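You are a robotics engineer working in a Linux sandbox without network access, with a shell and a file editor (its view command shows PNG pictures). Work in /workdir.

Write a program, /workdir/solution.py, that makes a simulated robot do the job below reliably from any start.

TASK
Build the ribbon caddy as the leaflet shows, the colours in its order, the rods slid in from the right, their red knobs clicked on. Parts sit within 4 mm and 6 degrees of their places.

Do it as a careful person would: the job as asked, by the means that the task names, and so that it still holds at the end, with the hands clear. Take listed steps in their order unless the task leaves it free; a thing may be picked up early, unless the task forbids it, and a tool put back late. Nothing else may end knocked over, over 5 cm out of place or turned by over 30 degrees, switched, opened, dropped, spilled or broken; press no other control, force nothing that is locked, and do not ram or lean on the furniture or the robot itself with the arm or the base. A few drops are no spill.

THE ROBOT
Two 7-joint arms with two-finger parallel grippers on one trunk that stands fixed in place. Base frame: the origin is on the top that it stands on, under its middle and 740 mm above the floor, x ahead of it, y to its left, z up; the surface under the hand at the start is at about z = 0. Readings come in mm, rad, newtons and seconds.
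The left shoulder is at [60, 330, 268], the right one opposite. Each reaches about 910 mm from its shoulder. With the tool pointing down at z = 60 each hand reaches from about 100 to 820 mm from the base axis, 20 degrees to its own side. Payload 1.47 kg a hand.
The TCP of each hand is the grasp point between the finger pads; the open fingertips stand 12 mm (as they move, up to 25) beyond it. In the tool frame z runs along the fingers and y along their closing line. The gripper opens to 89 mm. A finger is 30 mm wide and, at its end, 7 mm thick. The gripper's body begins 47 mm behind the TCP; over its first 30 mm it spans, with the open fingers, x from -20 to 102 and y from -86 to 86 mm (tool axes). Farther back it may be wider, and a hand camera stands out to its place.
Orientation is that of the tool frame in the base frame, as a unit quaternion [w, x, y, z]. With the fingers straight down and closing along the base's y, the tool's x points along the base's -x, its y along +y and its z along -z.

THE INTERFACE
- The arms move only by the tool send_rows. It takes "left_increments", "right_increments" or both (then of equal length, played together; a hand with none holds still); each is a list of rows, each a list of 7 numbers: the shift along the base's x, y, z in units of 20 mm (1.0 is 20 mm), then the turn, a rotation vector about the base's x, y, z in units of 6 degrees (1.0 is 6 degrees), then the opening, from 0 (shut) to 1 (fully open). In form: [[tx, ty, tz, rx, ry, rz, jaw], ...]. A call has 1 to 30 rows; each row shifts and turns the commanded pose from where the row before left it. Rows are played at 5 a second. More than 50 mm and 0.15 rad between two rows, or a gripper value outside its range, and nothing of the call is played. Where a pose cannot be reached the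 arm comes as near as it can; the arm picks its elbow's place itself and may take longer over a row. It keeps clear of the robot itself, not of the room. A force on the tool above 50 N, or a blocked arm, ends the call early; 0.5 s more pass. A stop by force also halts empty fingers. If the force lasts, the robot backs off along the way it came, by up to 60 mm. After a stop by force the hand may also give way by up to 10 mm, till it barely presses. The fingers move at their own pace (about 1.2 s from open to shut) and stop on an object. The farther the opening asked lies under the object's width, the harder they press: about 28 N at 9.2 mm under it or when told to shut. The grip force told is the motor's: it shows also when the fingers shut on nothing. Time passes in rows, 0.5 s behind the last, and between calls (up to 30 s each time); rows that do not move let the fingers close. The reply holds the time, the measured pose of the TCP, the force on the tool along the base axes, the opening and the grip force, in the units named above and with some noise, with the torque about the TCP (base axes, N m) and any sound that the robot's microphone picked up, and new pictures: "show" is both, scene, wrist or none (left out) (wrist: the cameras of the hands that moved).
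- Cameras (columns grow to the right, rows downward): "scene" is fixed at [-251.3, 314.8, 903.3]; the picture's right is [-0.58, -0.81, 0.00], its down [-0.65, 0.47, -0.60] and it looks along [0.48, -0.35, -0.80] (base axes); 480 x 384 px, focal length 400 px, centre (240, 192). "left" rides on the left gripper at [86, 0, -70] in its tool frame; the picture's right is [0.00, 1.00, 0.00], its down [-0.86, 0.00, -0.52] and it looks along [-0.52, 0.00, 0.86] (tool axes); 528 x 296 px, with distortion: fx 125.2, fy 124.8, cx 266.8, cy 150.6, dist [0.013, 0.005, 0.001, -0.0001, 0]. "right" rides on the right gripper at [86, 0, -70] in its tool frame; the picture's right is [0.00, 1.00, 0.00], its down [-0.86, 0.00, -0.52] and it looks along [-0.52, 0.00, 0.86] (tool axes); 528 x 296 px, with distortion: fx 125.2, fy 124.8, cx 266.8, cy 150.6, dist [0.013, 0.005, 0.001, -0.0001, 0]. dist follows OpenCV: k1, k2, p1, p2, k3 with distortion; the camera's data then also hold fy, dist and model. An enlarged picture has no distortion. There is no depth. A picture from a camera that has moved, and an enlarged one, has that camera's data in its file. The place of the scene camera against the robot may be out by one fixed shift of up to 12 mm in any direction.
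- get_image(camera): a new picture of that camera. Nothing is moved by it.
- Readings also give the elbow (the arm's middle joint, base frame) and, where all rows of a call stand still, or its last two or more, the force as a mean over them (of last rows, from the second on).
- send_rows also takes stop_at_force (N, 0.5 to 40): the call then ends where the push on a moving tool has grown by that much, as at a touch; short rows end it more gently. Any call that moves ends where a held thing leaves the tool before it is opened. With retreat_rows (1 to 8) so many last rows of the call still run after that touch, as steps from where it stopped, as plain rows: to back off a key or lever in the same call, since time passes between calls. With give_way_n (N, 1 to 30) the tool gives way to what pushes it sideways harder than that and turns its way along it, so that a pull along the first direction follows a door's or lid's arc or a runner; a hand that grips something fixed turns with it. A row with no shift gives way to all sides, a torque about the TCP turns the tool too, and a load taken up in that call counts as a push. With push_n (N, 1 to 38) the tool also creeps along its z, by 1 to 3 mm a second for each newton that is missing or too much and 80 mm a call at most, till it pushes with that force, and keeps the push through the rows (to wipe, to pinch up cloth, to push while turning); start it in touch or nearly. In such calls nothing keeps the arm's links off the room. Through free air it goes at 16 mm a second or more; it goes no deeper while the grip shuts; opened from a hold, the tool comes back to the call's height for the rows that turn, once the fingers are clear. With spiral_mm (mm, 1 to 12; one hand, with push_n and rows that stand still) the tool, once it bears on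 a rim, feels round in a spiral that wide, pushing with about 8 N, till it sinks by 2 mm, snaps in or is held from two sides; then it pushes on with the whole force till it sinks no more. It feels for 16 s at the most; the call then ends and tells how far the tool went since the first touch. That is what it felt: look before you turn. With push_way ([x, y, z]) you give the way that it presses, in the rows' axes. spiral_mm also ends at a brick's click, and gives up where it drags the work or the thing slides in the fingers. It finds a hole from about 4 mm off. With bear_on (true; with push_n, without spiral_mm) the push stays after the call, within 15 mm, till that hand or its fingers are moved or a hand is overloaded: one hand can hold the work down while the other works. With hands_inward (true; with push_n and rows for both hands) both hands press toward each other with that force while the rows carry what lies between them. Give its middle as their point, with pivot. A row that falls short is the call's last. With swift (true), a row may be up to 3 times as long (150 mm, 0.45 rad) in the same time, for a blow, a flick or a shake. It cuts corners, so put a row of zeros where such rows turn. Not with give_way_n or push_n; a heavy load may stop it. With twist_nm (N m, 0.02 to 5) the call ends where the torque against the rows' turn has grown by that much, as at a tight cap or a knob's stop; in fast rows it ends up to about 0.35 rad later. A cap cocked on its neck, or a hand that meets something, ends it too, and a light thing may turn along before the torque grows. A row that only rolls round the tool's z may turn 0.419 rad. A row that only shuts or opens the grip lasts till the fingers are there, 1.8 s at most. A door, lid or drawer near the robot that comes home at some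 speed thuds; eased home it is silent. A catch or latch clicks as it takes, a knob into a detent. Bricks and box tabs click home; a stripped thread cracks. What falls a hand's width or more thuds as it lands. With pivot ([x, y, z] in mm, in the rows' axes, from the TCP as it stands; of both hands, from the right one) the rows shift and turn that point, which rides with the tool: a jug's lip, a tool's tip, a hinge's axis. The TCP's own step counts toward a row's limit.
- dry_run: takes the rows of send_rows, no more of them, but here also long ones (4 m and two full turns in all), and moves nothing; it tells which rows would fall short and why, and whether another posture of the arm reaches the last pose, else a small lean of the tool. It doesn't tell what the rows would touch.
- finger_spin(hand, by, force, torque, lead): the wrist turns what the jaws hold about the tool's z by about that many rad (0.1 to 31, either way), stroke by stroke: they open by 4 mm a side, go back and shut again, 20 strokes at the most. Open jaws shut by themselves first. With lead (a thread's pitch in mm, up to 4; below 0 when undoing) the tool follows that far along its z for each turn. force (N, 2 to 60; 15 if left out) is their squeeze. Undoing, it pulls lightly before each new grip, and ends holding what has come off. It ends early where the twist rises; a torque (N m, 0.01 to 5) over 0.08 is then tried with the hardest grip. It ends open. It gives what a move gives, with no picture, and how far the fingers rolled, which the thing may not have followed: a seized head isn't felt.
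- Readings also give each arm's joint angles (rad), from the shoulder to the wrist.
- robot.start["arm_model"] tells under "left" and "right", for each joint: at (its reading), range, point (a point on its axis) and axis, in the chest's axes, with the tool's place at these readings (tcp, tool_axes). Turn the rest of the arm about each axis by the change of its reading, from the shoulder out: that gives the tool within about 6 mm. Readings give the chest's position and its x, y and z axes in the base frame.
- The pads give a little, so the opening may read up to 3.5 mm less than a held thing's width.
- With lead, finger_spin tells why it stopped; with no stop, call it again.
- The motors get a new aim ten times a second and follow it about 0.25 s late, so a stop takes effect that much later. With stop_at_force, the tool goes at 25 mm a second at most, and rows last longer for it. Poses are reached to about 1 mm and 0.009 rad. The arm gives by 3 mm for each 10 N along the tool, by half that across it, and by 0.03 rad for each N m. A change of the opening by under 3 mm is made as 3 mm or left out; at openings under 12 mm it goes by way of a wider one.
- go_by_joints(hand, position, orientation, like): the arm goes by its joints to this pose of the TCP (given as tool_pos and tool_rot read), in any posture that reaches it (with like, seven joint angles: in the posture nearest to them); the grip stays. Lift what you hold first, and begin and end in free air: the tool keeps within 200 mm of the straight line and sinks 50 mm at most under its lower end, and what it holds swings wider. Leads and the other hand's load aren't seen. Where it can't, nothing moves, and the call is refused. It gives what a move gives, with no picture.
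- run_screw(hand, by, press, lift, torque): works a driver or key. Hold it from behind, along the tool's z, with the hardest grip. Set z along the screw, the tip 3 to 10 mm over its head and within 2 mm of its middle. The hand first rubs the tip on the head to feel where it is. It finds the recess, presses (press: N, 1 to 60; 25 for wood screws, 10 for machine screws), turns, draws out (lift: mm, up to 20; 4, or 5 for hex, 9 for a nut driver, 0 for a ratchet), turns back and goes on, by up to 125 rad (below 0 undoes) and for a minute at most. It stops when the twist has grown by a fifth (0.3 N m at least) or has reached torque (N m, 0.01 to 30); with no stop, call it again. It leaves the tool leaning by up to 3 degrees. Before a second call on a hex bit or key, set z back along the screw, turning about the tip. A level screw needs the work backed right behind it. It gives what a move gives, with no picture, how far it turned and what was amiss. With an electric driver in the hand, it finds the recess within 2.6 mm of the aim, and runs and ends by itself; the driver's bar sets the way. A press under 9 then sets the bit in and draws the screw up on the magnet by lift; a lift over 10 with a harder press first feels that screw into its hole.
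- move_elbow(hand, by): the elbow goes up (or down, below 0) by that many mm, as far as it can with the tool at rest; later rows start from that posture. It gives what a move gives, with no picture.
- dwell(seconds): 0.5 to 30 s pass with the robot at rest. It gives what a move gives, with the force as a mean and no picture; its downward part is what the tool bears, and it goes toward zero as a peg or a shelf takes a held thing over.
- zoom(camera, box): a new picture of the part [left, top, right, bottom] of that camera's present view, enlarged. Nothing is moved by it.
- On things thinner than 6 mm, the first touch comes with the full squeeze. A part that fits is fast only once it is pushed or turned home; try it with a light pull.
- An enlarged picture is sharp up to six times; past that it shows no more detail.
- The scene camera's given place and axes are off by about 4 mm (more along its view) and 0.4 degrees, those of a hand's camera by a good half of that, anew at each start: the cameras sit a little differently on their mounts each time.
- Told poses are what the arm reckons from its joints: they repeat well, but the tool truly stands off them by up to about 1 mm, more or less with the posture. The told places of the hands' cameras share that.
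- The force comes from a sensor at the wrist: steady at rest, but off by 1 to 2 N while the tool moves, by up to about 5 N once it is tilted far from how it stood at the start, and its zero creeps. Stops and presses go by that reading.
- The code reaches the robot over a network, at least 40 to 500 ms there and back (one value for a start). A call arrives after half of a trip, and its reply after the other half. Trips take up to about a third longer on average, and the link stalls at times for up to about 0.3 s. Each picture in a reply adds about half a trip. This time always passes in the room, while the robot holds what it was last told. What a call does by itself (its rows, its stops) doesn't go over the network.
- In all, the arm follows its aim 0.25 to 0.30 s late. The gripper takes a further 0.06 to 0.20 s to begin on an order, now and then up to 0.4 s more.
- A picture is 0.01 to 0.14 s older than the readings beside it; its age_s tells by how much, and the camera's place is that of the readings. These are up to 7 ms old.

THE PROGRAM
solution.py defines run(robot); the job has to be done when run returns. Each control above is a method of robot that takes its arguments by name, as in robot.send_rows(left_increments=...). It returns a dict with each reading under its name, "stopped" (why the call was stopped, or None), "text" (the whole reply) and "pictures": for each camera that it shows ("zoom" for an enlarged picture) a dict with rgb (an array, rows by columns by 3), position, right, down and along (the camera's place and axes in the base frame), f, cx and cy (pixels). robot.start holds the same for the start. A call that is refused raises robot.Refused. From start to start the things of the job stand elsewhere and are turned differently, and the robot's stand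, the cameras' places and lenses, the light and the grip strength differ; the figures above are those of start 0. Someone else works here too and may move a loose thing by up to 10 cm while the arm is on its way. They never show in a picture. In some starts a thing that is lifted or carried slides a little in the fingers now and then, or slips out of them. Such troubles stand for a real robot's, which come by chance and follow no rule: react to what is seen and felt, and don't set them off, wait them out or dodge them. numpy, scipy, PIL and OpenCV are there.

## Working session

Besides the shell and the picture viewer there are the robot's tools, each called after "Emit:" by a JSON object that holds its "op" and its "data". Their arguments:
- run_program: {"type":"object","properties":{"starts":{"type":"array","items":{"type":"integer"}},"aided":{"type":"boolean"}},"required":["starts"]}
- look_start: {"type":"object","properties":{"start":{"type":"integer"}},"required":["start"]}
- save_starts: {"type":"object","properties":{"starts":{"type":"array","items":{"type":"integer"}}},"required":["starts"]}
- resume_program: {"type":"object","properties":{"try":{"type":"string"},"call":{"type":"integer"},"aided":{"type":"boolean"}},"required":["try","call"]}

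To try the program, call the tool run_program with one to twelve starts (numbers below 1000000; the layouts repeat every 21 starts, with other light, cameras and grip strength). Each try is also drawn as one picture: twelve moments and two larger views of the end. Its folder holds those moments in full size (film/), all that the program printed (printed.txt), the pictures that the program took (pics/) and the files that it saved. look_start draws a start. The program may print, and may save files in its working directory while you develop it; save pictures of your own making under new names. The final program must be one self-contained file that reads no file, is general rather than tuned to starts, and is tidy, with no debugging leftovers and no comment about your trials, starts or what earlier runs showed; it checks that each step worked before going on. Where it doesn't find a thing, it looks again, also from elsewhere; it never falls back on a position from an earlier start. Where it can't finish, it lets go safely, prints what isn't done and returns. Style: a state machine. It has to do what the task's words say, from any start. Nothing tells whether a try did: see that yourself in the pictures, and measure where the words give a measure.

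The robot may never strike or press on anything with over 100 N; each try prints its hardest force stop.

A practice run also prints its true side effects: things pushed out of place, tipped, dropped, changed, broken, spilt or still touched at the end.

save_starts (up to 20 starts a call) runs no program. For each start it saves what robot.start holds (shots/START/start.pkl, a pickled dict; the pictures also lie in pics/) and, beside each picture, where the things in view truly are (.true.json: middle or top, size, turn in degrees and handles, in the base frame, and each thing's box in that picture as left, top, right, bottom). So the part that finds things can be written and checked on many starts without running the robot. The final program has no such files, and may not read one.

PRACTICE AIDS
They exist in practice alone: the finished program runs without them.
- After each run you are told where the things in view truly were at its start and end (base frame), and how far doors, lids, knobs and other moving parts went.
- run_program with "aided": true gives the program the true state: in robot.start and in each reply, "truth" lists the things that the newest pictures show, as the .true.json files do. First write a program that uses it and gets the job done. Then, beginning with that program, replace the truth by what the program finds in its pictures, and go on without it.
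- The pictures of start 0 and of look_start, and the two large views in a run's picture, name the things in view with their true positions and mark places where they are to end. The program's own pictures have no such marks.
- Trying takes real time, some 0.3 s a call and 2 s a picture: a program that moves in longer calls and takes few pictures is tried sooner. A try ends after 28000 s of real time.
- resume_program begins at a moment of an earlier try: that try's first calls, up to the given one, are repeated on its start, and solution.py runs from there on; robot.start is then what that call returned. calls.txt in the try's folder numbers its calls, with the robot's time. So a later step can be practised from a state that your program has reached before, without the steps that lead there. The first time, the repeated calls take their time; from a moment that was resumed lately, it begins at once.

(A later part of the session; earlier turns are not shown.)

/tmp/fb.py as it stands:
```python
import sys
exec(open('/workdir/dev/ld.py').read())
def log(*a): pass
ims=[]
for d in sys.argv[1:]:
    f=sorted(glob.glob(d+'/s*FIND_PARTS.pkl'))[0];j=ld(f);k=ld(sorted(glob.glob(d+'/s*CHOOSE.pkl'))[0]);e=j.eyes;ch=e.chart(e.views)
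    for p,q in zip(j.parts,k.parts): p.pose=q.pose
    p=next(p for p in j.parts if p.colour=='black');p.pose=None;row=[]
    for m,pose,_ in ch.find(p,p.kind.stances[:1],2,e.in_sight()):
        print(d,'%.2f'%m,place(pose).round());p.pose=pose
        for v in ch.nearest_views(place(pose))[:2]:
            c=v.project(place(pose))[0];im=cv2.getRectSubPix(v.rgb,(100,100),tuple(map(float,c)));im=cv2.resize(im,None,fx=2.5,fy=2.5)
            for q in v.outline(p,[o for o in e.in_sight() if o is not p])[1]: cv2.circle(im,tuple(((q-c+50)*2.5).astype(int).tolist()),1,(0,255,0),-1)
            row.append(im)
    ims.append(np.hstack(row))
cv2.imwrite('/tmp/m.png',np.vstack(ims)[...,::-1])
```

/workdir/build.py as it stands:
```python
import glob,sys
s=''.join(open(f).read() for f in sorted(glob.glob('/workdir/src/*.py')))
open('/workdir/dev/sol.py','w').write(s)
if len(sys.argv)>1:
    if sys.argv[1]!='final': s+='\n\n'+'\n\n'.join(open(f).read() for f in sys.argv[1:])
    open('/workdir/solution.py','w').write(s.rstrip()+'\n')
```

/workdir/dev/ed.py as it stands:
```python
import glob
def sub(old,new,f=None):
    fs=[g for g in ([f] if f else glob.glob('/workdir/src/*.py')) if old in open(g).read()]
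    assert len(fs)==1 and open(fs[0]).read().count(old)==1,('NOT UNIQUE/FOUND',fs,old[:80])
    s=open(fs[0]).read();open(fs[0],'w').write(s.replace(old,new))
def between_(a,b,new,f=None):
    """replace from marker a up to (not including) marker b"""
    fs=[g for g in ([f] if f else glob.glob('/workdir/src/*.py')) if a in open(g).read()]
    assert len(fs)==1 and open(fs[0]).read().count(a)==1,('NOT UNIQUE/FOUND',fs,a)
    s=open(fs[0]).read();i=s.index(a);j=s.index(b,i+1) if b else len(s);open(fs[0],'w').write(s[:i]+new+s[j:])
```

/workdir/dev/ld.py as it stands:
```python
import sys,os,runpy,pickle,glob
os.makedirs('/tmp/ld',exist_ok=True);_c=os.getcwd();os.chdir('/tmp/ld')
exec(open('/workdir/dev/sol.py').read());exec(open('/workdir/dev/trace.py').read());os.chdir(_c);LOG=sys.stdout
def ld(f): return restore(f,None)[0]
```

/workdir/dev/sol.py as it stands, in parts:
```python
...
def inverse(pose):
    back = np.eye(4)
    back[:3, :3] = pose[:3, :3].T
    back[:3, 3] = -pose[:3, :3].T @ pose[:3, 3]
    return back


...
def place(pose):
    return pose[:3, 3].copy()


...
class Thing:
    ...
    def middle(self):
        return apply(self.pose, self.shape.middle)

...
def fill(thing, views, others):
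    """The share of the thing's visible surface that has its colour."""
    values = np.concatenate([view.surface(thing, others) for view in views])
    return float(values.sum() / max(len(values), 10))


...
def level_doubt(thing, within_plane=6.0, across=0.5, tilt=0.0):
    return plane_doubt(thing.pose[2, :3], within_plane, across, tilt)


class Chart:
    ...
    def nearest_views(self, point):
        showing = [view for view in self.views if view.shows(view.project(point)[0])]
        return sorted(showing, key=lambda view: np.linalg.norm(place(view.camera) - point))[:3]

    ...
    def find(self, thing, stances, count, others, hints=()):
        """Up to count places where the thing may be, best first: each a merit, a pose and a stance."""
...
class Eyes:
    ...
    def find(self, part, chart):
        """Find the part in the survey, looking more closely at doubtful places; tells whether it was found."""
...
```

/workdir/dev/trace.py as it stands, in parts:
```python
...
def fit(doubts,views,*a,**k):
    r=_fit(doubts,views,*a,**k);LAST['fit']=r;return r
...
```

View /tmp/m.png

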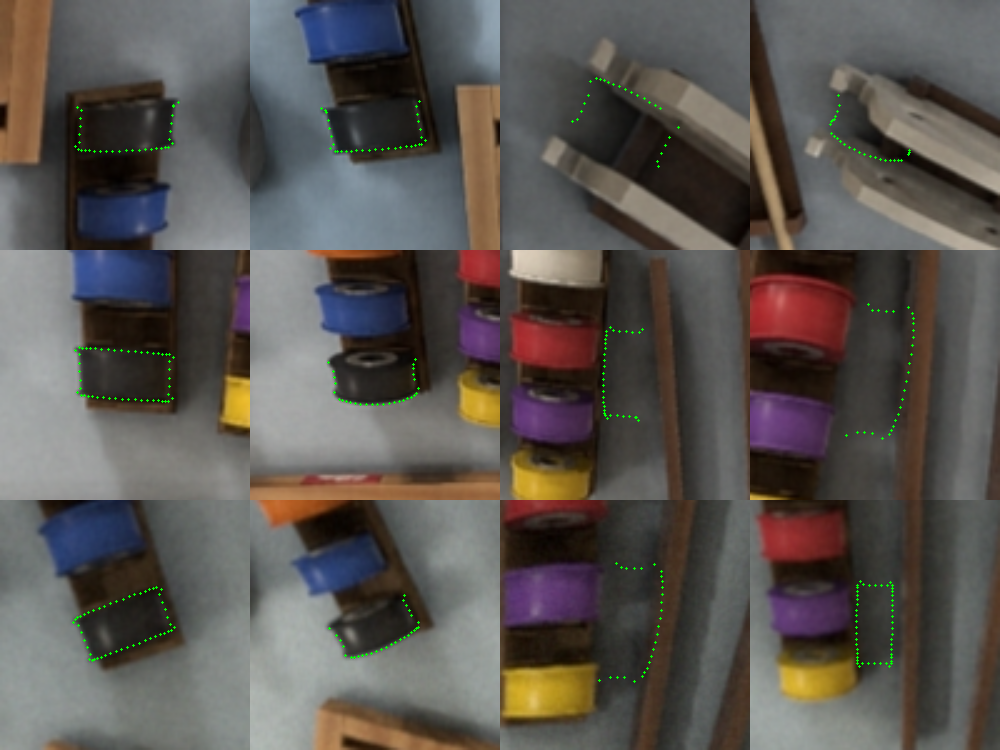

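```bash
cd /workdir && cat > /tmp/e3.py <<'EOF'
exec(open('/workdir/dev/ed.py').read())
between_('''        """Fit the thing on its level, and tell from 0''','    def find(self, thing','''        """Fit the thing on its level, and tell from 0 to about 1 how well the pictures bear it out.

        It counts for more in line with another of its sort, as in a tray: a shadow may look like a black reel.
        """
        views = self.nearest_views(thing.middle())
        if not views:
            return 0.0
        merit = fit({thing: level_doubt(thing)}, views, others, reach)[thing] * fill(thing, views, others)
        in_line = any(np.linalg.norm(place(inverse(other.pose) @ thing.pose)[1:]) < 4
                      for other in others if other.shape is thing.shape and other is not thing)
        return merit * (1.3 if in_line else 1.0)

''')
EOF
python3 /tmp/e3.py && python3 build.py dev/trace.py && python3 /tmp/fb.py runs/029_start0 runs/029_start3 && timeout 560 python3 dev/fake.py 16 2>&1 | tail -8
```

```text
runs/029_start0 0.85 [126.  -0.  31.]
runs/029_start0 0.47 [ 317. -446.   31.]
runs/029_start3 0.99 [237. 311.  31.]
runs/029_start3 0.49 [372. 363.  31.]
The ribbon caddy is built.
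layout 16 robot s 1029 real 193 base [295. 110.   0.] -97 missing []
```

Emit:
{"op": "run_program", "data": {"starts": [22,23,25,27,28,30,32,37], "aided": true}}

```text
start 22: the program ran to its end; ended at 1077 s after 634 calls; force stops 0; side effects: none; picture: runs/031_start22/film.png
truly, at the start (base frame, mm): caddy base middle [213.0, 31.0, 20.0], turned -2.0 degrees; slotted bar middle [386.0, 345.0, 12.0], turned 78.0 degrees; slotted bar middle [465.0, 261.0, 12.0], turned 80.0 degrees; satin ribbon reel middle [303.0, 312.0, 31.0], turned 177.0 degrees; satin ribbon reel middle [169.0, 259.0, 31.0], turned 174.0 degrees; satin ribbon reel middle [298.0, 224.0, 31.0], turned 177.0 degrees; satin ribbon reel middle [178.0, 347.0, 31.0], turned 174.0 degrees; satin ribbon reel middle [308.0, 400.0, 31.0], turned 177.0 degrees; satin ribbon reel middle [164.0, 215.0, 31.0], turned 174.0 degrees; satin ribbon reel middle [301.0, 268.0, 31.0], turned 177.0 degrees; satin ribbon reel middle [174.0, 303.0, 31.0], turned 174.0 degrees; satin ribbon reel middle [305.0, 356.0, 31.0], turned 177.0 degrees; satin ribbon reel middle [160.0, 172.0, 31.0], turned 174.0 degrees; reel rod middle [392.0, -334.0, 17.0], turned 175.0 degrees; reel rod middle [448.0, -339.0, 17.0], turned 175.0 degrees; end knob middle [255.0, -432.0, 11.0], turned -147.0 degrees
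truly, at the end (base frame, mm): caddy base middle [314.0, 17.0, 20.0], turned -92.0 degrees; end panel middle [317.0, 126.0, 46.0], turned 178.0 degrees; slotted bar middle [386.0, 345.0, 12.0], turned 78.0 degrees; end panel middle [310.0, -92.0, 46.0], turned -2.0 degrees; slotted bar middle [465.0, 261.0, 12.0], turned 80.0 degrees; satin ribbon reel middle [303.0, 312.0, 31.0], turned -6.0 degrees; satin ribbon reel middle [167.0, 259.0, 31.0], turned -7.0 degrees; satin ribbon reel middle [299.0, 224.0, 31.0], turned -3.0 degrees; satin ribbon reel middle [178.0, 346.0, 31.0], turned -7.0 degrees; satin ribbon reel middle [308.0, 400.0, 31.0], turned -180.0 degrees; satin ribbon reel middle [355.0, 92.0, 51.0], turned -2.0 degrees; satin ribbon reel middle [354.0, 53.0, 51.0], turned -2.0 degrees; satin ribbon reel middle [172.0, 303.0, 31.0], turned -7.0 degrees; satin ribbon reel middle [306.0, 356.0, 31.0], turned -175.0 degrees; satin ribbon reel middle [156.0, 172.0, 31.0], turned -7.0 degrees; reel rod middle [392.0, -334.0, 17.0], turned 175.0 degrees
GRASP: the pink reel could not be reached by the fingers
CHOOSE: the pink reel cannot be gripped as it lies
CHOOSE: the pink reel cannot be gripped as it lies
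CHOOSE: the pink reel cannot be gripped as it lies
CHOOSE: the pink reel cannot be gripped as it lies
CHOOSE: the pink reel cannot be gripped as it lies
CHOOSE: the pink reel cannot be gripped as it lies
CHOOSE: the pink reel cannot be gripped as it lies
CHOOSE: the pink reel cannot be gripped as it lies
Not done: pink reel, white reel, black reel, red reel, orange reel, yellow reel, green reel, teal reel, back rod, front rod, back knob, front knob, back bar, front bar.

start 23: the program ran to its end; ended at 1302 s after 716 calls; force stops 0; side effects: none; picture: runs/031_start23/film.png
truly, at the start (base frame, mm): caddy base middle [226.0, 125.0, 20.0], turned -173.0 degrees; end panel middle [273.0, -38.0, 40.0], turned 15.0 degrees; slotted bar middle [502.0, 552.0, 12.0], turned -87.0 degrees; end panel middle [285.0, -84.0, 40.0], turned 15.0 degrees; slotted bar middle [383.0, 462.0, 12.0], turned -87.0 degrees; satin ribbon reel middle [309.0, 492.0, 31.0], turned -177.0 degrees; satin ribbon reel middle [194.0, 470.0, 31.0], turned -177.0 degrees; satin ribbon reel middle [313.0, 405.0, 31.0], turned -177.0 degrees; satin ribbon reel middle [190.0, 558.0, 31.0], turned -177.0 degrees; satin ribbon reel middle [305.0, 580.0, 31.0], turned -177.0 degrees; satin ribbon reel middle [196.0, 426.0, 31.0], turned -177.0 degrees; satin ribbon reel middle [311.0, 449.0, 31.0], turned -177.0 degrees; satin ribbon reel middle [192.0, 514.0, 31.0], turned -177.0 degrees; satin ribbon reel middle [307.0, 536.0, 31.0], turned -177.0 degrees; satin ribbon reel middle [198.0, 382.0, 31.0], turned -177.0 degrees; reel rod middle [413.0, -68.0, 17.0], turned -177.0 degrees
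truly, at the end (base frame, mm): caddy base middle [265.0, 181.0, 20.0], turned -90.0 degrees; end panel middle [265.0, 290.0, 46.0], turned 0.0 degrees; slotted bar middle [185.0, 181.0, 40.0], turned 90.0 degrees; end panel middle [265.0, 72.0, 46.0], turned 0.0 degrees; slotted bar middle [345.0, 181.0, 40.0], turned -90.0 degrees; satin ribbon reel middle [226.0, 257.0, 51.0], turned 180.0 degrees; satin ribbon reel middle [227.0, 220.0, 51.0], turned 180.0 degrees; satin ribbon reel middle [226.0, 182.0, 51.0], turned 0.0 degrees; satin ribbon reel middle [226.0, 144.0, 51.0], turned 180.0 degrees; satin ribbon reel middle [226.0, 104.0, 51.0], turned 180.0 degrees; satin ribbon reel middle [304.0, 258.0, 51.0], turned 0.0 degrees; satin ribbon reel middle [304.0, 220.0, 51.0], turned 0.0 degrees; satin ribbon reel middle [305.0, 181.0, 51.0], turned 0.0 degrees; satin ribbon reel middle [304.0, 144.0, 51.0], turned 0.0 degrees; satin ribbon reel middle [304.0, 105.0, 51.0], turned 180.0 degrees; reel rod middle [304.0, 178.0, 52.0], turned -180.0 degrees
APPROACH: the left hand did not get there: out of reach
The ribbon caddy is built.

start 25: the program ran to its end; ended at 1396 s after 727 calls; force stops 0; side effects: none; picture: runs/031_start25/film.png
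truly, at the start (base frame, mm): caddy base middle [252.0, -131.0, 20.0], turned 89.0 degrees; end panel middle [260.0, -377.0, 40.0], turned -20.0 degrees; slotted bar middle [421.0, 198.0, 12.0], turned -94.0 degrees; end panel middle [243.0, -422.0, 40.0], turned -20.0 degrees; slotted bar middle [476.0, 133.0, 12.0], turned -82.0 degrees; satin ribbon reel middle [306.0, 204.0, 31.0], turned -180.0 degrees; satin ribbon reel middle [178.0, 140.0, 31.0], turned -179.0 degrees; satin ribbon reel middle [306.0, 116.0, 31.0], turned -180.0 degrees; satin ribbon reel middle [176.0, 228.0, 31.0], turned -179.0 degrees; satin ribbon reel middle [306.0, 292.0, 31.0], turned -180.0 degrees; satin ribbon reel middle [179.0, 96.0, 31.0], turned -179.0 degrees; satin ribbon reel middle [306.0, 160.0, 31.0], turned -180.0 degrees; satin ribbon reel middle [177.0, 184.0, 31.0], turned -179.0 degrees; satin ribbon reel middle [306.0, 248.0, 31.0], turned -180.0 degrees; satin ribbon reel middle [180.0, 52.0, 31.0], turned -179.0 degrees; reel rod middle [411.0, -345.0, 17.0], turned 176.0 degrees
truly, at the end (base frame, mm): caddy base middle [317.0, -80.0, 20.0], turned -97.0 degrees; end panel middle [330.0, 28.0, 46.0], turned -7.0 degrees; slotted bar middle [237.0, -70.0, 40.0], turned -97.0 degrees; end panel middle [303.0, -188.0, 46.0], turned -7.0 degrees; slotted bar middle [396.0, -91.0, 40.0], turned -97.0 degrees; satin ribbon reel middle [287.0, 0.0, 51.0], turned -7.0 degrees; satin ribbon reel middle [283.0, -36.0, 51.0], turned -7.0 degrees; satin ribbon reel middle [278.0, -74.0, 51.0], turned 179.0 degrees; satin ribbon reel middle [273.0, -113.0, 51.0], turned -7.0 degrees; satin ribbon reel middle [268.0, -150.0, 51.0], turned -7.0 degrees; satin ribbon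 reel middle [365.0, -10.0, 51.0], turned 173.0 degrees; satin ribbon reel middle [360.0, -46.0, 51.0], turned -7.0 degrees; satin ribbon reel middle [355.0, -86.0, 51.0], turned -7.0 degrees; satin ribbon reel middle [350.0, -123.0, 51.0], turned 173.0 degrees; satin ribbon reel middle [346.0, -161.0, 51.0], turned 173.0 degrees; reel rod middle [354.0, -88.0, 52.0], turned 173.0 degrees
The ribbon caddy is built.

start 27: the program ran to its end; ended at 602 s after 300 calls; force stops 1, the hardest at 50 N; side effects: none; picture: runs/031_start27/film.png
truly, at the start (base frame, mm): caddy base middle [173.0, -55.0, 20.0], turned -93.0 degrees; end panel middle [288.0, -284.0, 40.0], turned -19.0 degrees; slotted bar middle [372.0, -11.0, 12.0], turned -90.0 degrees; end panel middle [272.0, -330.0, 40.0], turned -19.0 degrees; slotted bar middle [280.0, 441.0, 12.0], turned 170.0 degrees; satin ribbon reel middle [339.0, 245.0, 31.0], turned 179.0 degrees; satin ribbon reel middle [202.0, 238.0, 31.0], turned 160.0 degrees; satin ribbon reel middle [338.0, 157.0, 31.0], turned 179.0 degrees; satin ribbon reel middle [232.0, 321.0, 31.0], turned 160.0 degrees; satin ribbon reel middle [340.0, 333.0, 31.0], turned 179.0 degrees; satin ribbon reel middle [187.0, 197.0, 31.0], turned 160.0 degrees; satin ribbon reel middle [339.0, 201.0, 31.0], turned 179.0 degrees; satin ribbon reel middle [217.0, 279.0, 31.0], turned 160.0 degrees; satin ribbon reel middle [340.0, 289.0, 31.0], turned 179.0 degrees; satin ribbon reel middle [171.0, 155.0, 31.0], turned 160.0 degrees; reel rod middle [415.0, -248.0, 17.0], turned -178.0 degrees
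truly, at the end (base frame, mm): caddy base middle [346.0, 0.0, 36.0], turned -90.0 degrees; end panel middle [288.0, -284.0, 40.0], turned -19.0 degrees; slotted bar middle [376.0, -14.0, 12.0], turned -90.0 degrees; end panel middle [272.0, -330.0, 40.0], turned -19.0 degrees; slotted bar middle [280.0, 441.0, 12.0], turned 170.0 degrees; satin ribbon reel middle [339.0, 245.0, 31.0], turned 179.0 degrees; satin ribbon reel middle [202.0, 238.0, 31.0], turned 160.0 degrees; satin ribbon reel middle [338.0, 157.0, 31.0], turned 179.0 degrees; satin ribbon reel middle [232.0, 321.0, 31.0], turned 160.0 degrees; satin ribbon reel middle [340.0, 333.0, 31.0], turned 179.0 degrees; satin ribbon reel middle [187.0, 197.0, 31.0], turned 160.0 degrees; satin ribbon reel middle [339.0, 201.0, 31.0], turned 179.0 degrees; satin ribbon reel middle [217.0, 279.0, 31.0], turned 160.0 degrees; satin ribbon reel middle [340.0, 289.0, 31.0], turned 179.0 degrees; satin ribbon reel middle [171.0, 155.0, 31.0], turned 160.0 degrees; reel rod middle [415.0, -248.0, 17.0], turned -178.0 degrees
FIND_PARTS: stopped (left hand): the force on the tool passed its limit at 50 N (the readings are from after the stop); the commanded pose is now the measured one
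SET_DOWN: the base met something above the table
SURVEY: there is no free way for the left arm
SET_DOWN: the base met something above the table
SURVEY: there is no free way for the left arm
SET_DOWN: the base met something above the table
SURVEY: there is no free way for the left arm
SET_DOWN: the base met something above the table
SURVEY: there is no free way for the left arm
SET_DOWN: the base met something above the table
SURVEY: there is no free way for the left arm
SET_DOWN: the base met something above the table
Not done: left panel, right panel, blue reel, purple reel, pink reel, white reel, black reel, red reel, orange reel, yellow reel, green reel, teal reel, back rod, front rod, back knob, front knob, back bar, front bar.

start 28: the program ran to its end; ended at 1399 s after 825 calls; force stops 0; side effects: none; picture: runs/031_start28/film.png
truly, at the start (base frame, mm): caddy base middle [282.0, -161.0, 20.0], turned -82.0 degrees; end panel middle [274.0, -352.0, 40.0], turned -8.0 degrees; slotted bar middle [417.0, 171.0, 12.0], turned -87.0 degrees; end panel middle [267.0, -400.0, 40.0], turned -8.0 degrees; slotted bar middle [477.0, 159.0, 12.0], turned -90.0 degrees; satin ribbon reel middle [289.0, 184.0, 31.0], turned -168.0 degrees; satin ribbon reel middle [133.0, 165.0, 31.0], turned -142.0 degrees; satin ribbon reel middle [308.0, 98.0, 31.0], turned -168.0 degrees; satin ribbon reel middle [79.0, 235.0, 31.0], turned -142.0 degrees; satin ribbon reel middle [271.0, 270.0, 31.0], turned -168.0 degrees; satin ribbon reel middle [161.0, 131.0, 31.0], turned -142.0 degrees; satin ribbon reel middle [299.0, 141.0, 31.0], turned -168.0 degrees; satin ribbon reel middle [106.0, 200.0, 31.0], turned -142.0 degrees; satin ribbon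 reel middle [280.0, 227.0, 31.0], turned -168.0 degrees; satin ribbon reel middle [188.0, 96.0, 31.0], turned -142.0 degrees; reel rod middle [426.0, -370.0, 17.0], turned 180.0 degrees
truly, at the end (base frame, mm): caddy base middle [285.0, -110.0, 20.0], turned -90.0 degrees; end panel middle [286.0, -1.0, 46.0], turned 0.0 degrees; slotted bar middle [417.0, 171.0, 12.0], turned -87.0 degrees; end panel middle [285.0, -218.0, 46.0], turned 0.0 degrees; slotted bar middle [477.0, 159.0, 12.0], turned -90.0 degrees; satin ribbon reel middle [246.0, -34.0, 51.0], turned -136.0 degrees; satin ribbon reel middle [246.0, -71.0, 51.0], turned 0.0 degrees; satin ribbon reel middle [246.0, -109.0, 51.0], turned 9.0 degrees; satin ribbon reel middle [79.0, 236.0, 31.0], turned -141.0 degrees; satin ribbon reel middle [270.0, 270.0, 31.0], turned -167.0 degrees; satin ribbon reel middle [324.0, -33.0, 51.0], turned 0.0 degrees; satin ribbon reel middle [324.0, -72.0, 51.0], turned 0.0 degrees; satin ribbon reel middle [324.0, -110.0, 51.0], turned 178.0 degrees; satin ribbon reel middle [324.0, -149.0, 51.0], turned 0.0 degrees; satin ribbon reel middle [324.0, -185.0, 51.0], turned 180.0 degrees; reel rod middle [426.0, -370.0, 17.0], turned 180.0 degrees
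GRASP: the base could not be reached by the fingers
GRASP: the green reel could not be reached by the fingers
GRASP: the green reel could not be reached by the fingers
GRASP: the green reel could not be reached by the fingers
GRASP: the green reel could not be reached by the fingers
GRASP: the green reel could not be reached by the fingers
GRASP: the green reel could not be reached by the fingers
APPROACH: there is no free way for the right arm
APPROACH: there is no free way for the right arm
GRASP: the green reel could not be reached by the fingers
Not done: green reel, teal reel, back rod, front rod, back knob, front knob, back bar, front bar.

start 30: the program ran to its end; ended at 1465 s after 766 calls; force stops 0; side effects: none; picture: runs/031_start30/film.png
truly, at the start (base frame, mm): caddy base middle [293.0, -97.0, 20.0], turned -174.0 degrees; end panel middle [295.0, -317.0, 40.0], turned 0.0 degrees; slotted bar middle [420.0, 160.0, 12.0], turned -90.0 degrees; end panel middle [296.0, -365.0, 40.0], turned 0.0 degrees; slotted bar middle [465.0, 265.0, 12.0], turned -87.0 degrees; satin ribbon reel middle [359.0, 181.0, 31.0], turned -177.0 degrees; satin ribbon reel middle [212.0, 175.0, 31.0], turned 166.0 degrees; satin ribbon reel middle [363.0, 93.0, 31.0], turned -177.0 degrees; satin ribbon reel middle [234.0, 260.0, 31.0], turned 166.0 degrees; satin ribbon reel middle [354.0, 269.0, 31.0], turned -177.0 degrees; satin ribbon reel middle [201.0, 132.0, 31.0], turned 166.0 degrees; satin ribbon reel middle [361.0, 137.0, 31.0], turned -177.0 degrees; satin ribbon reel middle [223.0, 217.0, 31.0], turned 166.0 degrees; satin ribbon reel middle [356.0, 225.0, 31.0], turned -177.0 degrees; satin ribbon reel middle [190.0,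 90.0, 31.0], turned 166.0 degrees; reel rod middle [422.0, -394.0, 17.0], turned -179.0 degrees
truly, at the end (base frame, mm): caddy base middle [285.0, -110.0, 20.0], turned -90.0 degrees; end panel middle [285.0, -2.0, 46.0], turned 0.0 degrees; slotted bar middle [420.0, 160.0, 12.0], turned -90.0 degrees; end panel middle [286.0, -220.0, 46.0], turned 0.0 degrees; slotted bar middle [465.0, 265.0, 12.0], turned -87.0 degrees; satin ribbon reel middle [246.0, -35.0, 51.0], turned 0.0 degrees; satin ribbon reel middle [246.0, -71.0, 51.0], turned -180.0 degrees; satin ribbon reel middle [246.0, -111.0, 51.0], turned 0.0 degrees; satin ribbon reel middle [246.0, -149.0, 51.0], turned 0.0 degrees; satin ribbon reel middle [246.0, -188.0, 51.0], turned 0.0 degrees; satin ribbon reel middle [324.0, -35.0, 51.0], turned 0.0 degrees; satin ribbon reel middle [324.0, -72.0, 51.0], turned 0.0 degrees; satin ribbon reel middle [324.0, -110.0, 51.0], turned 0.0 degrees; satin ribbon reel middle [324.0, -147.0, 51.0], turned 0.0 degrees; satin ribbon reel middle [324.0, -187.0, 51.0], turned 0.0 degrees; reel rod middle [324.0, -113.0, 52.0], turned -180.0 degrees
GRASP: the knob could not be reached by the fingers
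GRASP: the knob could not be reached by the fingers
GRASP: the right hand did not get there: out of reach
RECOVER: the right hand did not get there: out of reach
RECOVER: the right hand did not get there: out of reach
RECOVER: the right hand did not get there: out of reach
RECOVER: the right hand did not get there: out of reach
RECOVER: the right hand did not get there: out of reach
RECOVER: the right hand did not get there: out of reach
RECOVER: the right hand did not get there: out of reach
RECOVER: the right hand did not get there: out of reach
RECOVER: the right hand did not get there: out of reach
RECOVER: the right hand did not get there: out of reach
Not done: front knob, back bar, front bar.

start 32: the program ran to its end; ended at 2082 s after 1313 calls; force stops 0; side effects: none; picture: runs/031_start32/film.png
truly, at the start (base frame, mm): caddy base middle [228.0, 65.0, 20.0], turned -88.0 degrees; end panel middle [236.0, -161.0, 40.0], turned 2.0 degrees; slotted bar middle [423.0, 388.0, 12.0], turned 96.0 degrees; end panel middle [238.0, -209.0, 40.0], turned 2.0 degrees; slotted bar middle [480.0, 372.0, 12.0], turned -95.0 degrees; satin ribbon reel middle [320.0, 370.0, 31.0], turned 180.0 degrees; satin ribbon reel middle [238.0, 329.0, 31.0], turned -178.0 degrees; satin ribbon reel middle [320.0, 282.0, 31.0], turned 180.0 degrees; satin ribbon reel middle [234.0, 417.0, 31.0], turned -178.0 degrees; satin ribbon reel middle [320.0, 458.0, 31.0], turned 180.0 degrees; satin ribbon reel middle [239.0, 285.0, 31.0], turned -178.0 degrees; satin ribbon reel middle [320.0, 326.0, 31.0], turned 180.0 degrees; satin ribbon reel middle [236.0, 373.0, 31.0], turned -178.0 degrees; satin ribbon reel middle [320.0, 414.0, 31.0], turned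 180.0 degrees; satin ribbon reel middle [241.0, 241.0, 31.0], turned -178.0 degrees; reel rod middle [365.0, -89.0, 17.0], turned -178.0 degrees
truly, at the end (base frame, mm): caddy base middle [216.0, 61.0, 20.0], turned -83.0 degrees; end panel middle [201.0, 169.0, 46.0], turned 7.0 degrees; slotted bar middle [423.0, 388.0, 12.0], turned 96.0 degrees; end panel middle [229.0, -48.0, 46.0], turned 7.0 degrees; slotted bar middle [480.0, 372.0, 12.0], turned -95.0 degrees; satin ribbon reel middle [167.0, 131.0, 51.0], turned 7.0 degrees; satin ribbon reel middle [172.0, 95.0, 51.0], turned 7.0 degrees; satin ribbon reel middle [177.0, 56.0, 51.0], turned -173.0 degrees; satin ribbon reel middle [182.0, 18.0, 51.0], turned 7.0 degrees; satin ribbon reel middle [186.0, -19.0, 51.0], turned 7.0 degrees; satin ribbon reel middle [245.0, 141.0, 51.0], turned 7.0 degrees; satin ribbon reel middle [249.0, 105.0, 51.0], turned -173.0 degrees; satin ribbon reel middle [254.0, 67.0, 51.0], turned 7.0 degrees; satin ribbon reel middle [259.0, 29.0, 51.0], turned 7.0 degrees; satin ribbon reel middle [264.0, -9.0, 51.0], turned -173.0 degrees; reel rod middle [254.0, 63.0, 52.0], turned -173.0 degrees
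ALIGN: the knob met something on the way to its seat
ALIGN: the knob met something on the way to its seat
ALIGN: the knob met something on the way to its seat
ALIGN: the knob met something on the way to its seat
ALIGN: the knob met something on the way to its seat
ALIGN: the knob met something on the way to its seat
ALIGN: the knob met something on the way to its seat
ALIGN: the knob met something on the way to its seat
ALIGN: the knob met something on the way to its seat
Not done: front knob, back bar, front bar.

start 37: the program ran to its end; ended at 1433 s after 683 calls; force stops 0; side effects: none; picture: runs/031_start37/film.png
truly, at the start (base frame, mm): caddy base middle [236.0, 122.0, 20.0], turned -3.0 degrees; end panel middle [226.0, -74.0, 40.0], turned -26.0 degrees; slotted bar middle [161.0, 422.0, 12.0], turned -88.0 degrees; end panel middle [205.0, -117.0, 40.0], turned -26.0 degrees; slotted bar middle [507.0, 528.0, 12.0], turned -164.0 degrees; satin ribbon reel middle [335.0, 359.0, 31.0], turned 175.0 degrees; satin ribbon reel middle [240.0, 517.0, 31.0], turned 179.0 degrees; satin ribbon reel middle [328.0, 272.0, 31.0], turned 175.0 degrees; satin ribbon reel middle [241.0, 605.0, 31.0], turned 179.0 degrees; satin ribbon reel middle [343.0, 447.0, 31.0], turned 175.0 degrees; satin ribbon reel middle [239.0, 473.0, 31.0], turned 179.0 degrees; satin ribbon reel middle [331.0, 316.0, 31.0], turned 175.0 degrees; satin ribbon reel middle [240.0, 561.0, 31.0], turned 179.0 degrees; satin ribbon reel middle [339.0, 403.0, 31.0], turned 175.0 degrees; satin ribbon reel middle [238.0, 429.0, 31.0], turned 179.0 degrees; reel rod middle [409.0, -133.0, 17.0], turned -171.0 degrees
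truly, at the end (base frame, mm): caddy base middle [295.0, 101.0, 20.0], turned -96.0 degrees; end panel middle [306.0, 210.0, 46.0], turned -6.0 degrees; slotted bar middle [374.0, 92.0, 40.0], turned 84.0 degrees; end panel middle [283.0, -7.0, 46.0], turned -6.0 degrees; slotted bar middle [216.0, 111.0, 40.0], turned 84.0 degrees; satin ribbon reel middle [264.0, 181.0, 51.0], turned -6.0 degrees; satin ribbon reel middle [260.0, 145.0, 51.0], turned -6.0 degrees; satin ribbon reel middle [256.0, 106.0, 51.0], turned 172.0 degrees; satin ribbon reel middle [252.0, 67.0, 51.0], turned -6.0 degrees; satin ribbon reel middle [248.0, 30.0, 51.0], turned -6.0 degrees; satin ribbon reel middle [342.0, 172.0, 51.0], turned -6.0 degrees; satin ribbon reel middle [338.0, 136.0, 51.0], turned -6.0 degrees; satin ribbon reel middle [334.0, 98.0, 51.0], turned -6.0 degrees; satin ribbon reel middle [329.0, 60.0, 51.0], turned -6.0 degrees; satin ribbon reel middle [325.0, 21.0, 51.0], turned -6.0 degrees; reel rod middle [333.0, 94.0, 52.0], turned -6.0 degrees
The ribbon caddy is built.
```

```bash
cd /workdir && for d in runs/031_*; do echo == $d; grep -h '!!\|END\|REFUSED' $d/log.txt | cut -c1-160; done
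```

```text
== runs/031_start22
   REFUSED go_by_joints it found no way there; nothing moved [ 1.04  0.   -0.02  2.08  1.11  0.54 -2.29]
  !! GRASP the pink reel could not be reached by the fingers
  !! CHOOSE the pink reel cannot be gripped as it lies
  !! CHOOSE the pink reel cannot be gripped as it lies
  !! CHOOSE the pink reel cannot be gripped as it lies
  !! CHOOSE the pink reel cannot be gripped as it lies
  !! CHOOSE the pink reel cannot be gripped as it lies
  !! CHOOSE the pink reel cannot be gripped as it lies
  !! CHOOSE the pink reel cannot be gripped as it lies
  !! CHOOSE the pink reel cannot be gripped as it lies
END 633 1076.7 missing ['pink reel', 'white reel', 'black reel', 'red reel', 'orange reel', 'yellow reel', 'green reel', 'teal reel', 'back rod', 'front rod', '
== runs/031_start23
  !! APPROACH the left hand did not get there: out of reach
   REFUSED go_by_joints it found no way there; nothing moved [ 0.32 -0.24 -0.02  2.53 -1.11  0.41 -1.23]
   REFUSED go_by_joints it found no way there; nothing moved [-0.2  -0.5  -0.02  2.77 -1.59 -0.03 -1.76]
   REFUSED go_by_joints it found no way there; nothing moved [-0.05 -0.41  0.    2.7  -2.8  -0.89 -1.85]
   REFUSED go_by_joints it found no way there; nothing moved [ 0.57 -0.46  0.    2.7  -2.83 -0.78 -1.21]
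END 712 1302.1 missing []
== runs/031_start25
END 727 1396.0 missing []
== runs/031_start27
  !! FIND_PARTS stopped (left hand): the force on the tool passed its limit at 50 N (the readings are from after the stop); the commanded pose is now the measur
  !! SET_DOWN the base met something above the table
  !! SURVEY there is no free way for the left arm
  !! SET_DOWN the base met something above the table
  !! SURVEY there is no free way for the left arm
  !! SET_DOWN the base met something above the table
  !! SURVEY there is no free way for the left arm
  !! SET_DOWN the base met something above the table
  !! SURVEY there is no free way for the left arm
  !! SET_DOWN the base met something above the table
  !! SURVEY there is no free way for the left arm
  !! SET_DOWN the base met something above the table
END 300 601.5 missing ['left panel', 'right panel', 'blue reel', 'purple reel', 'pink reel', 'white reel', 'black reel', 'red reel', 'orange reel', 'yellow reel
== runs/031_start28
  !! GRASP the base could not be reached by the fingers
   REFUSED go_by_joints it found no way there; nothing moved [-0.11 -1.33  0.11  2.23  2.3  -0.27 -0.95]
   REFUSED go_by_joints it found no way there; nothing moved [ 1.38 -0.21 -0.09  2.49  0.55  0.53 -1.2 ]
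   REFUSED go_by_joints it found no way there; nothing moved [ 0.92 -0.1   0.01  2.4  -0.94  0.28  0.55]
  !! GRASP the green reel could not be reached by the fingers
  !! GRASP the green reel could not be reached by the fingers
  !! GRASP the green reel could not be reached by the fingers
  !! GRASP the green reel could not be reached by the fingers
  !! GRASP the green reel could not be reached by the fingers
  !! GRASP the green reel could not be reached by the fingers
  !! APPROACH there is no free way for the right arm
  !! APPROACH there is no free way for the right arm
  !! GRASP the green reel could not be reached by the fingers
END 822 1399.3 missing ['green reel', 'teal reel', 'back rod', 'front rod', 'back knob', 'front knob', 'back bar', 'front bar']
== runs/031_start30
  !! GRASP the knob could not be reached by the fingers
  !! GRASP the knob could not be reached by the fingers
  !! GRASP the right hand did not get there: out of reach
  !! RECOVER the right hand did not get there: out of reach
  !! RECOVER the right hand did not get there: out of reach
  !! RECOVER the right hand did not get there: out of reach
  !! RECOVER the right hand did not get there: out of reach
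  !! RECOVER the right hand did not get there: out of reach
  !! RECOVER the right hand did not get there: out of reach
  !! RECOVER the right hand did not get there: out of reach
  !! RECOVER the right hand did not get there: out of reach
  !! RECOVER the right hand did not get there: out of reach
  !! RECOVER the right hand did not get there: out of reach
END 766 1464.8 missing ['front knob', 'back bar', 'front bar']
== runs/031_start32
   REFUSED go_by_joints it found no way there; nothing moved [ 0.57 -0.44 -0.    2.76  1.53 -0.12 -0.9 ]
   REFUSED go_by_joints it found no way there; nothing moved [ 0.87 -0.57  0.    2.85  0.23  0.66 -0.75]
   REFUSED go_by_joints it found no way there; nothing moved [-0.3  -0.16  0.    2.55 -1.76 -0.2  -2.01]
  !! ALIGN the knob met something on the way to its seat
   REFUSED go_by_joints it found no way there; nothing moved [-0.4  -0.03 -0.05  2.32 -1.76 -0.07 -1.07]
   REFUSED go_by_joints it found no way there; nothing moved [-0.57 -0.07 -0.03  1.88 -0.88  0.88 -0.12]
   REFUSED go_by_joints it found no way there; nothing moved [-0.22 -0.37 -0.34  2.5  -1.83 -0.01 -1.13]
   REFUSED go_by_joints it found no way there; nothing moved [ 0.2  -0.34 -0.5   2.88 -2.74 -0.92 -1.94]
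  !! ALIGN the knob met something on the way to its seat
   REFUSED go_by_joints it found no way there; nothing moved [-0.11 -0.28 -0.35  2.56 -1.82 -0.1  -1.05]
   REFUSED go_by_joints it found no way there; nothing moved [-0.43 -0.26 -0.17  2.22 -0.91  0.7  -0.11]
   REFUSED go_by_joints it found no way there; nothing moved [-0.2  -0.16 -0.    2.54 -1.76 -0.19 -2.19]
  !! ALIGN the knob met something on the way to its seat
   REFUSED go_by_joints it found no way there; nothing moved [-0.42 -0.02 -0.03  2.32 -1.76 -0.07 -1.08]
   REFUSED go_by_joints it found no way there; nothing moved [-0.58 -0.07 -0.01  1.88 -0.88  0.88 -0.12]
   REFUSED go_by_joints it found no way there; nothing moved [-0.22 -0.36 -0.34  2.51 -1.82 -0.   -1.13]
   REFUSED go_by_joints it found no way there; nothing moved [ 0.19 -0.34 -0.5   2.89 -2.73 -0.92 -1.95]
  !! ALIGN the knob met something on the way to its seat
   REFUSED go_by_joints it found no way there; nothing moved [-0.12 -0.28 -0.35  2.56 -1.81 -0.09 -1.06]
   REFUSED go_by_joints it found no way there; nothing moved [-0.43 -0.26 -0.17  2.22 -0.91  0.7  -0.11]
   REFUSED go_by_joints it found no way there; nothing moved [-0.21 -0.16 -0.    2.55 -1.76 -0.2  -2.18]
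  !! ALIGN the knob met something on the way to its seat
   REFUSED go_by_joints it found no way there; nothing moved [-0.44 -0.03 -0.01  2.32 -1.76 -0.07 -1.07]
   REFUSED go_by_joints it found no way there; nothing moved [-0.59 -0.07 -0.01  1.88 -0.88  0.88 -0.12]
   REFUSED go_by_joints it found no way there; nothing moved [-0.21 -0.37 -0.34  2.5  -1.83 -0.   -1.12]
  !! ALIGN the knob met something on the way to its seat
   REFUSED go_by_joints it found no way there; nothing moved [-0.1  -0.29 -0.35  2.56 -1.82 -0.09 -1.03]
   REFUSED go_by_joints it found no way there; nothing moved [-0.42 -0.26 -0.17  2.22 -0.91  0.7  -0.1 ]
   REFUSED go_by_joints it found no way there; nothing moved [-0.22 -0.12 -0.01  2.7  -1.39 -0.26 -2.07]
  !! ALIGN the knob met something on the way to its seat
   REFUSED go_by_joints it found no way there; nothing moved [-0.44 -0.03 -0.01  2.32 -1.76 -0.07 -1.07]
   REFUSED go_by_joints it found no way there; nothing moved [-0.59 -0.07 -0.    1.88 -0.88  0.88 -0.12]
   REFUSED go_by_joints it found no way there; nothing moved [-0.55 -0.15 -0.01  2.43 -1.76 -0.09 -1.17]
   REFUSED go_by_joints it found no way there; nothing moved [-0.3  -0.02  0.    2.77 -2.64 -1.04 -2.01]
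  !! ALIGN the knob met something on the way to its seat
   REFUSED go_by_joints it found no way there; nothing moved [-0.44 -0.03 -0.01  2.33 -1.76 -0.07 -1.08]
   REFUSED go_by_joints it found no way there; nothing moved [-0.59 -0.07 -0.01  1.88 -0.88  0.88 -0.12]
   REFUSED go_by_joints it found no way there; nothing moved [-0.21 -0.16 -0.    2.55 -1.76 -0.2  -2.19]
  !! ALIGN the knob met something on the way to its seat
   REFUSED go_by_joints it found no way there; nothing moved [-0.41 -0.03 -0.05  2.33 -1.76 -0.07 -1.08]
   REFUSED go_by_joints it found no way there; nothing moved [-0.57 -0.07 -0.02  1.88 -0.88  0.88 -0.12]
END 1281 2081.5 missing ['front knob', 'back bar', 'front bar']
== runs/031_start37
   REFUSED go_by_joints it found no way there; nothing moved [ 0.44 -0.27 -0.16  2.51  0.93  0.26  1.87]
END 682 1432.4 missing []
```

```bash
cd /workdir && for s in 22 28 30 32 23; do echo == $s; grep -h -B9 '!! GRASP\|!! ALIGN\|!! APPROACH the left' runs/031_start$s/log.txt | grep 'PLAN\|TEXT\|feel\|!!' | head -16 | cut -c1-330; done; echo == 27; grep -n -B14 -A6 '!! FIND' runs/031_start27/log.txt | cut -c1-200
```

```text
== 22
  PLAN pink reel [174. 302.  31.] -> pink reel [353.  16.  52.] left grip 3 slant 33/30 [ 0.75 -0.39  0.    3.05 -0.32  1.02  2.38] [ 0.74  0.07  0.    2.56  1.23  0.41 -1.99]
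   TEXT 217 send_rows  ["left hand out of reach, approached as far as the arm can: row 5 (row 5: the arm would meet the robot's body; short by 5.0 mm and 0.0 rad)"]
   feel left 8 N short 35.0 off [ 12.22   0.49 -32.78   0.04  -0.25  -0.17] F [-0.7 -1.  -0.5] w 63.6
  !! GRASP the pink reel could not be reached by the fingers
== 28
  PLAN base [ 282. -161.   22.] -> spot [ 285. -110.    0.] right grip 2 slant 0/0 [ 0.59 -0.13  0.    2.8  -0.    0.47  2.01] [ 0.69 -0.04  0.    2.7  -0.    0.48  2.27]
   feel right 8 N short 12.5 off [ -0.59  -0.52 -12.55  -0.01   0.16   0.03] F [0.1 0.  1.1] w 61.9
  !! GRASP the base could not be reached by the fingers
  PLAN green reel [ 79. 235.  31.] -> green reel [ 246. -147.   52.] left grip 4 slant 33/30 [ 1.35 -0.34  0.    3.01  0.01  1.05  0.5 ] [ 0.93  0.84  0.5   1.37 -0.46  1.56 -0.06]
   TEXT 434 send_rows  ["left hand out of reach, approached as far as the arm can: row 9 (row 9: the arm would meet the robot's body; short by 5.0 mm and 0.0 rad)"]
   feel left 8 N short 15.0 off [ -5.22  -0.41 -14.03  -0.24  -0.11   0.08] F [-0.3  1.4  0.2] w 63.5
  !! GRASP the green reel could not be reached by the fingers
  PLAN green reel [ 79. 236.  31.] -> green reel [ 246. -147.   51.] left grip 4 slant 30/30 [ 1.13 -0.46  0.    3.08  0.12  1.04  0.12] [ 0.93  0.84  0.5   1.38 -0.46  1.56 -0.06]
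   TEXT 490 send_rows  ["left hand out of reach, approached as far as the arm can: row 7 (row 7: the arm would meet the robot's body; short by 5.0 mm and 0.0 rad)"]
   feel left 8 N short 25.0 off [ -7.82   0.01 -23.72  -0.39  -0.22   0.29] F [-0.3  1.6  0.1] w 63.5
  !! GRASP the green reel could not be reached by the fingers
  PLAN green reel [ 79. 236.  31.] -> green reel [ 246. -147.   51.] left grip 3 slant 33/30 [ 1.35 -0.35  0.    3.01  0.01  1.06 -2.64] [ 1.26  0.26  0.    2.35  1.39  0.16 -1.66]
   TEXT 547 send_rows  ["left hand out of reach, approached as far as the arm can: row 10 (row 10: the arm would meet the robot's body; short by 5.0 mm and 0.0 rad)"]
   feel left 8 N short 11.8 off [  3.95   0.57 -11.11  -0.28   0.26   0.33] F [-0.2  1.3  0.5] w 63.5
  !! GRASP the green reel could not be reached by the fingers
  PLAN green reel [ 79. 236.  31.] -> green reel [ 246. -147.   51.] left grip 4 slant 33/30 [ 1.35 -0.34  0.    3.01  0.01  1.06  0.5 ] [ 0.93  0.84  0.5   1.37 -0.46  1.56 -0.06]
== 30
  PLAN knob [ 119. -410.   11.] -> spot [270.  80.   0.] right grip 6 slant 60/60 [-1.18  0.94  0.5   2.24  2.76 -1.19  0.41] [ 1.27  1.21  0.    0.91 -0.3   2.04  2.85]
   TEXT 540 send_rows  ["right hand out of reach, approached as far as the arm can: row 11 (row 11: the arm would meet the robot's body; short by 5.0 mm and 0.0 rad)"]
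   feel right 8 N short 9.0 off [ 5.88  0.73 -6.85  0.11 -0.28  0.21] F [-0.6 -0.7  0.3] w 37.9
  !! GRASP the knob could not be reached by the fingers
  PLAN knob [ 119. -410.   11.] -> spot [270.  80.   0.] right grip 6 slant 60/60 [-1.11  0.93  0.5   2.25  2.73 -1.2   0.41] [ 1.27  1.21  0.    0.91 -0.3   2.04  2.85]
   TEXT 682 send_rows  ["right hand out of reach, approached as far as the arm can: row 9 (row 9: the arm would meet the robot's body; short by 5.0 mm and 0.0 rad)"]
   feel right 8 N short 19.1 off [ 12.78   0.81 -14.22   0.25   0.15   0.36] F [-0.4 -0.5 -0.3] w 37.9
  !! GRASP the knob could not be reached by the fingers
  PLAN knob [ 119. -410.   11.] -> spot [270.  80.   0.] right grip 2 slant 30/30 [-0.96 -0.37  0.    3.07  0.01  0.96  0.01] [1.09 0.66 0.   1.68 0.02 1.32 0.03]
   feel right 8 N short 0.0 off [ 0.07  0.55 -0.02 -0.27  0.47 -0.11] F [-0.4 -0.5  0.2] w 37.9
   TEXT 741 send_rows  ["right hand out of reach, approached as far as the arm can: row 3 (row 3: the arm would meet the robot's body; short by 5.0 mm and 0.0 rad)"]
   TEXT 742 send_rows  ["right hand out of reach, approached as far as the arm can: row 1 (row 1: the arm would meet the robot's body; short by 6.0 mm and 0.0 rad)"]
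  !! GRASP the right hand did not get there: out of reach
== 32
   feel left 8 N short 1.3 off [ 1.19  0.19 -0.7   0.29  0.19  0.2 ] F [ 0.7  0.9 -2.5] w 38.1
   TEXT 597 send_rows  ["left hand out of reach, approached as far as the arm can: row 14 (row 14: the arm would meet the robot's body; short by 5.0 mm and 0.0 rad)"]
   feel left 6 N short 15.1 off [ -6.46  -7.78 -11.19  -0.21   0.06  -0.3 ] F [ 0.9  0.4 -2.4] w 24.0
  !! ALIGN the knob met something on the way to its seat
   TEXT 669 send_rows  ["left hand out of reach, approached as far as the arm can: row 13 (row 13: the arm would meet the robot's body; short by 4.0 mm and 0.0 rad)"]
   feel left 6 N short 17.4 off [ -8.09  -5.9  -14.37  -0.12  -0.14  -0.09] F [ 1.1  0.1 -2.2] w 24.0
  !! ALIGN the knob met something on the way to its seat
   feel left 8 N short -0.1 off [ 0.51 -0.13  0.58  0.12  0.01  0.08] F [ 0.1  0.4 -2.5] w 37.6
   TEXT 751 send_rows  ["left hand out of reach, approached as far as the arm can: row 14 (row 14: the arm would meet the robot's body; short by 5.0 mm and 0.0 rad)"]
   feel left 6 N short 16.3 off [ -7.44  -7.63 -12.31  -0.29   0.08   0.11] F [ 0.3  0.5 -1.9] w 23.6
  !! ALIGN the knob met something on the way to its seat
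   TEXT 823 send_rows  ["left hand out of reach, approached as far as the arm can: row 13 (row 13: the arm would meet the robot's body; short by 4.0 mm and 0.0 rad)"]
   feel left 6 N short 19.6 off [ -8.91  -5.89 -16.48  -0.17  -0.04   0.09] F [ 0.6  0.  -1.9] w 23.6
  !! ALIGN the knob met something on the way to its seat
   feel left 8 N short -0.3 off [-0.31  0.42  0.15 -0.03  0.   -0.05] F [ 0.3 -0.3 -3. ] w 37.6
   TEXT 907 send_rows  ["left hand out of reach, approached as far as the arm can: row 14 (row 14: the arm would meet the robot's body; short by 5.0 mm and 0.0 rad)"]
== 23
  PLAN black reel [199. 383.  31.] -> black reel [304. 103.  51.] left grip 0 slant 0/0 [ 0.23 -0.17 -0.5   2.86  2.95 -0.44 -1.61] [ 0.75 -0.11  0.    2.73 -0.    0.52 -0.82]
   TEXT 250 send_rows  ["left hand out of reach, approached as far as the arm can: row 2 (row 2: the arm would meet the robot's body; short by 4.0 mm and 0.0 rad)"]
   TEXT 251 send_rows  ["left hand out of reach, approached as far as the arm can: row 1 (row 1: the arm would meet the robot's body; short by 11.0 mm and 0.0 rad)"]
  !! APPROACH the left hand did not get there: out of reach
== 27
1-[0 0s] SURVEY
2-   find base 14 1.00 [174. -57.  22.] s0
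3-   cpu 7
4-[46 71s] CALIBRATE
5-[73 126s] FIND_PARTS
6-   find end panel 14 0.95 [ 273. -330.   40.] s0 | 0.81 [ 288. -285.   40.] s0
7-   find end panel 14 1.28 [ 288. -285.   40.] s0 | 0.39 [628. 563.  40.] s0
8-   find blue reel 14 0.81 [187. 196.  31.] s0 | 0.03 [192. 175.  31.] s0
9-   find purple reel 14 0.94 [338. 201.  31.] s0 | 0.04 [307. 199.  31.] s0
10-   find pink reel 14 1.08 [217. 278.  31.] s0 | 0.15 [209. 259.  31.] s0
11-   find white reel 14 0.28 [641. 560.  31.] s0 | 0.28 [697. 562.  31.] s0
12-   find white reel 2 0.12 [561. 583.  27.] s1
13-   TEXT 85 go_by_joints stopped (left hand): the force on the tool passed its limit at 50 N (the readings are from after the stop); the commanded pose is now the measured one ['stops so far: 1, the
14:  !! FIND_PARTS stopped (left hand): the force on the tool passed its limit at 50 N (the readings are from after the stop); the commanded pose is now the measured one
15-   cpu 24
16-[85 172s] RECOVER
17-[85 172s] CHOOSE
18-[85 172s] CHOOSE_SITE
19-   TEXT 86 go_by_joints  ['stops so far: 1, the hardest at 50 N']
20-   TEXT 87 go_by_joints  ['stops so far: 1, the hardest at 50 N']
```

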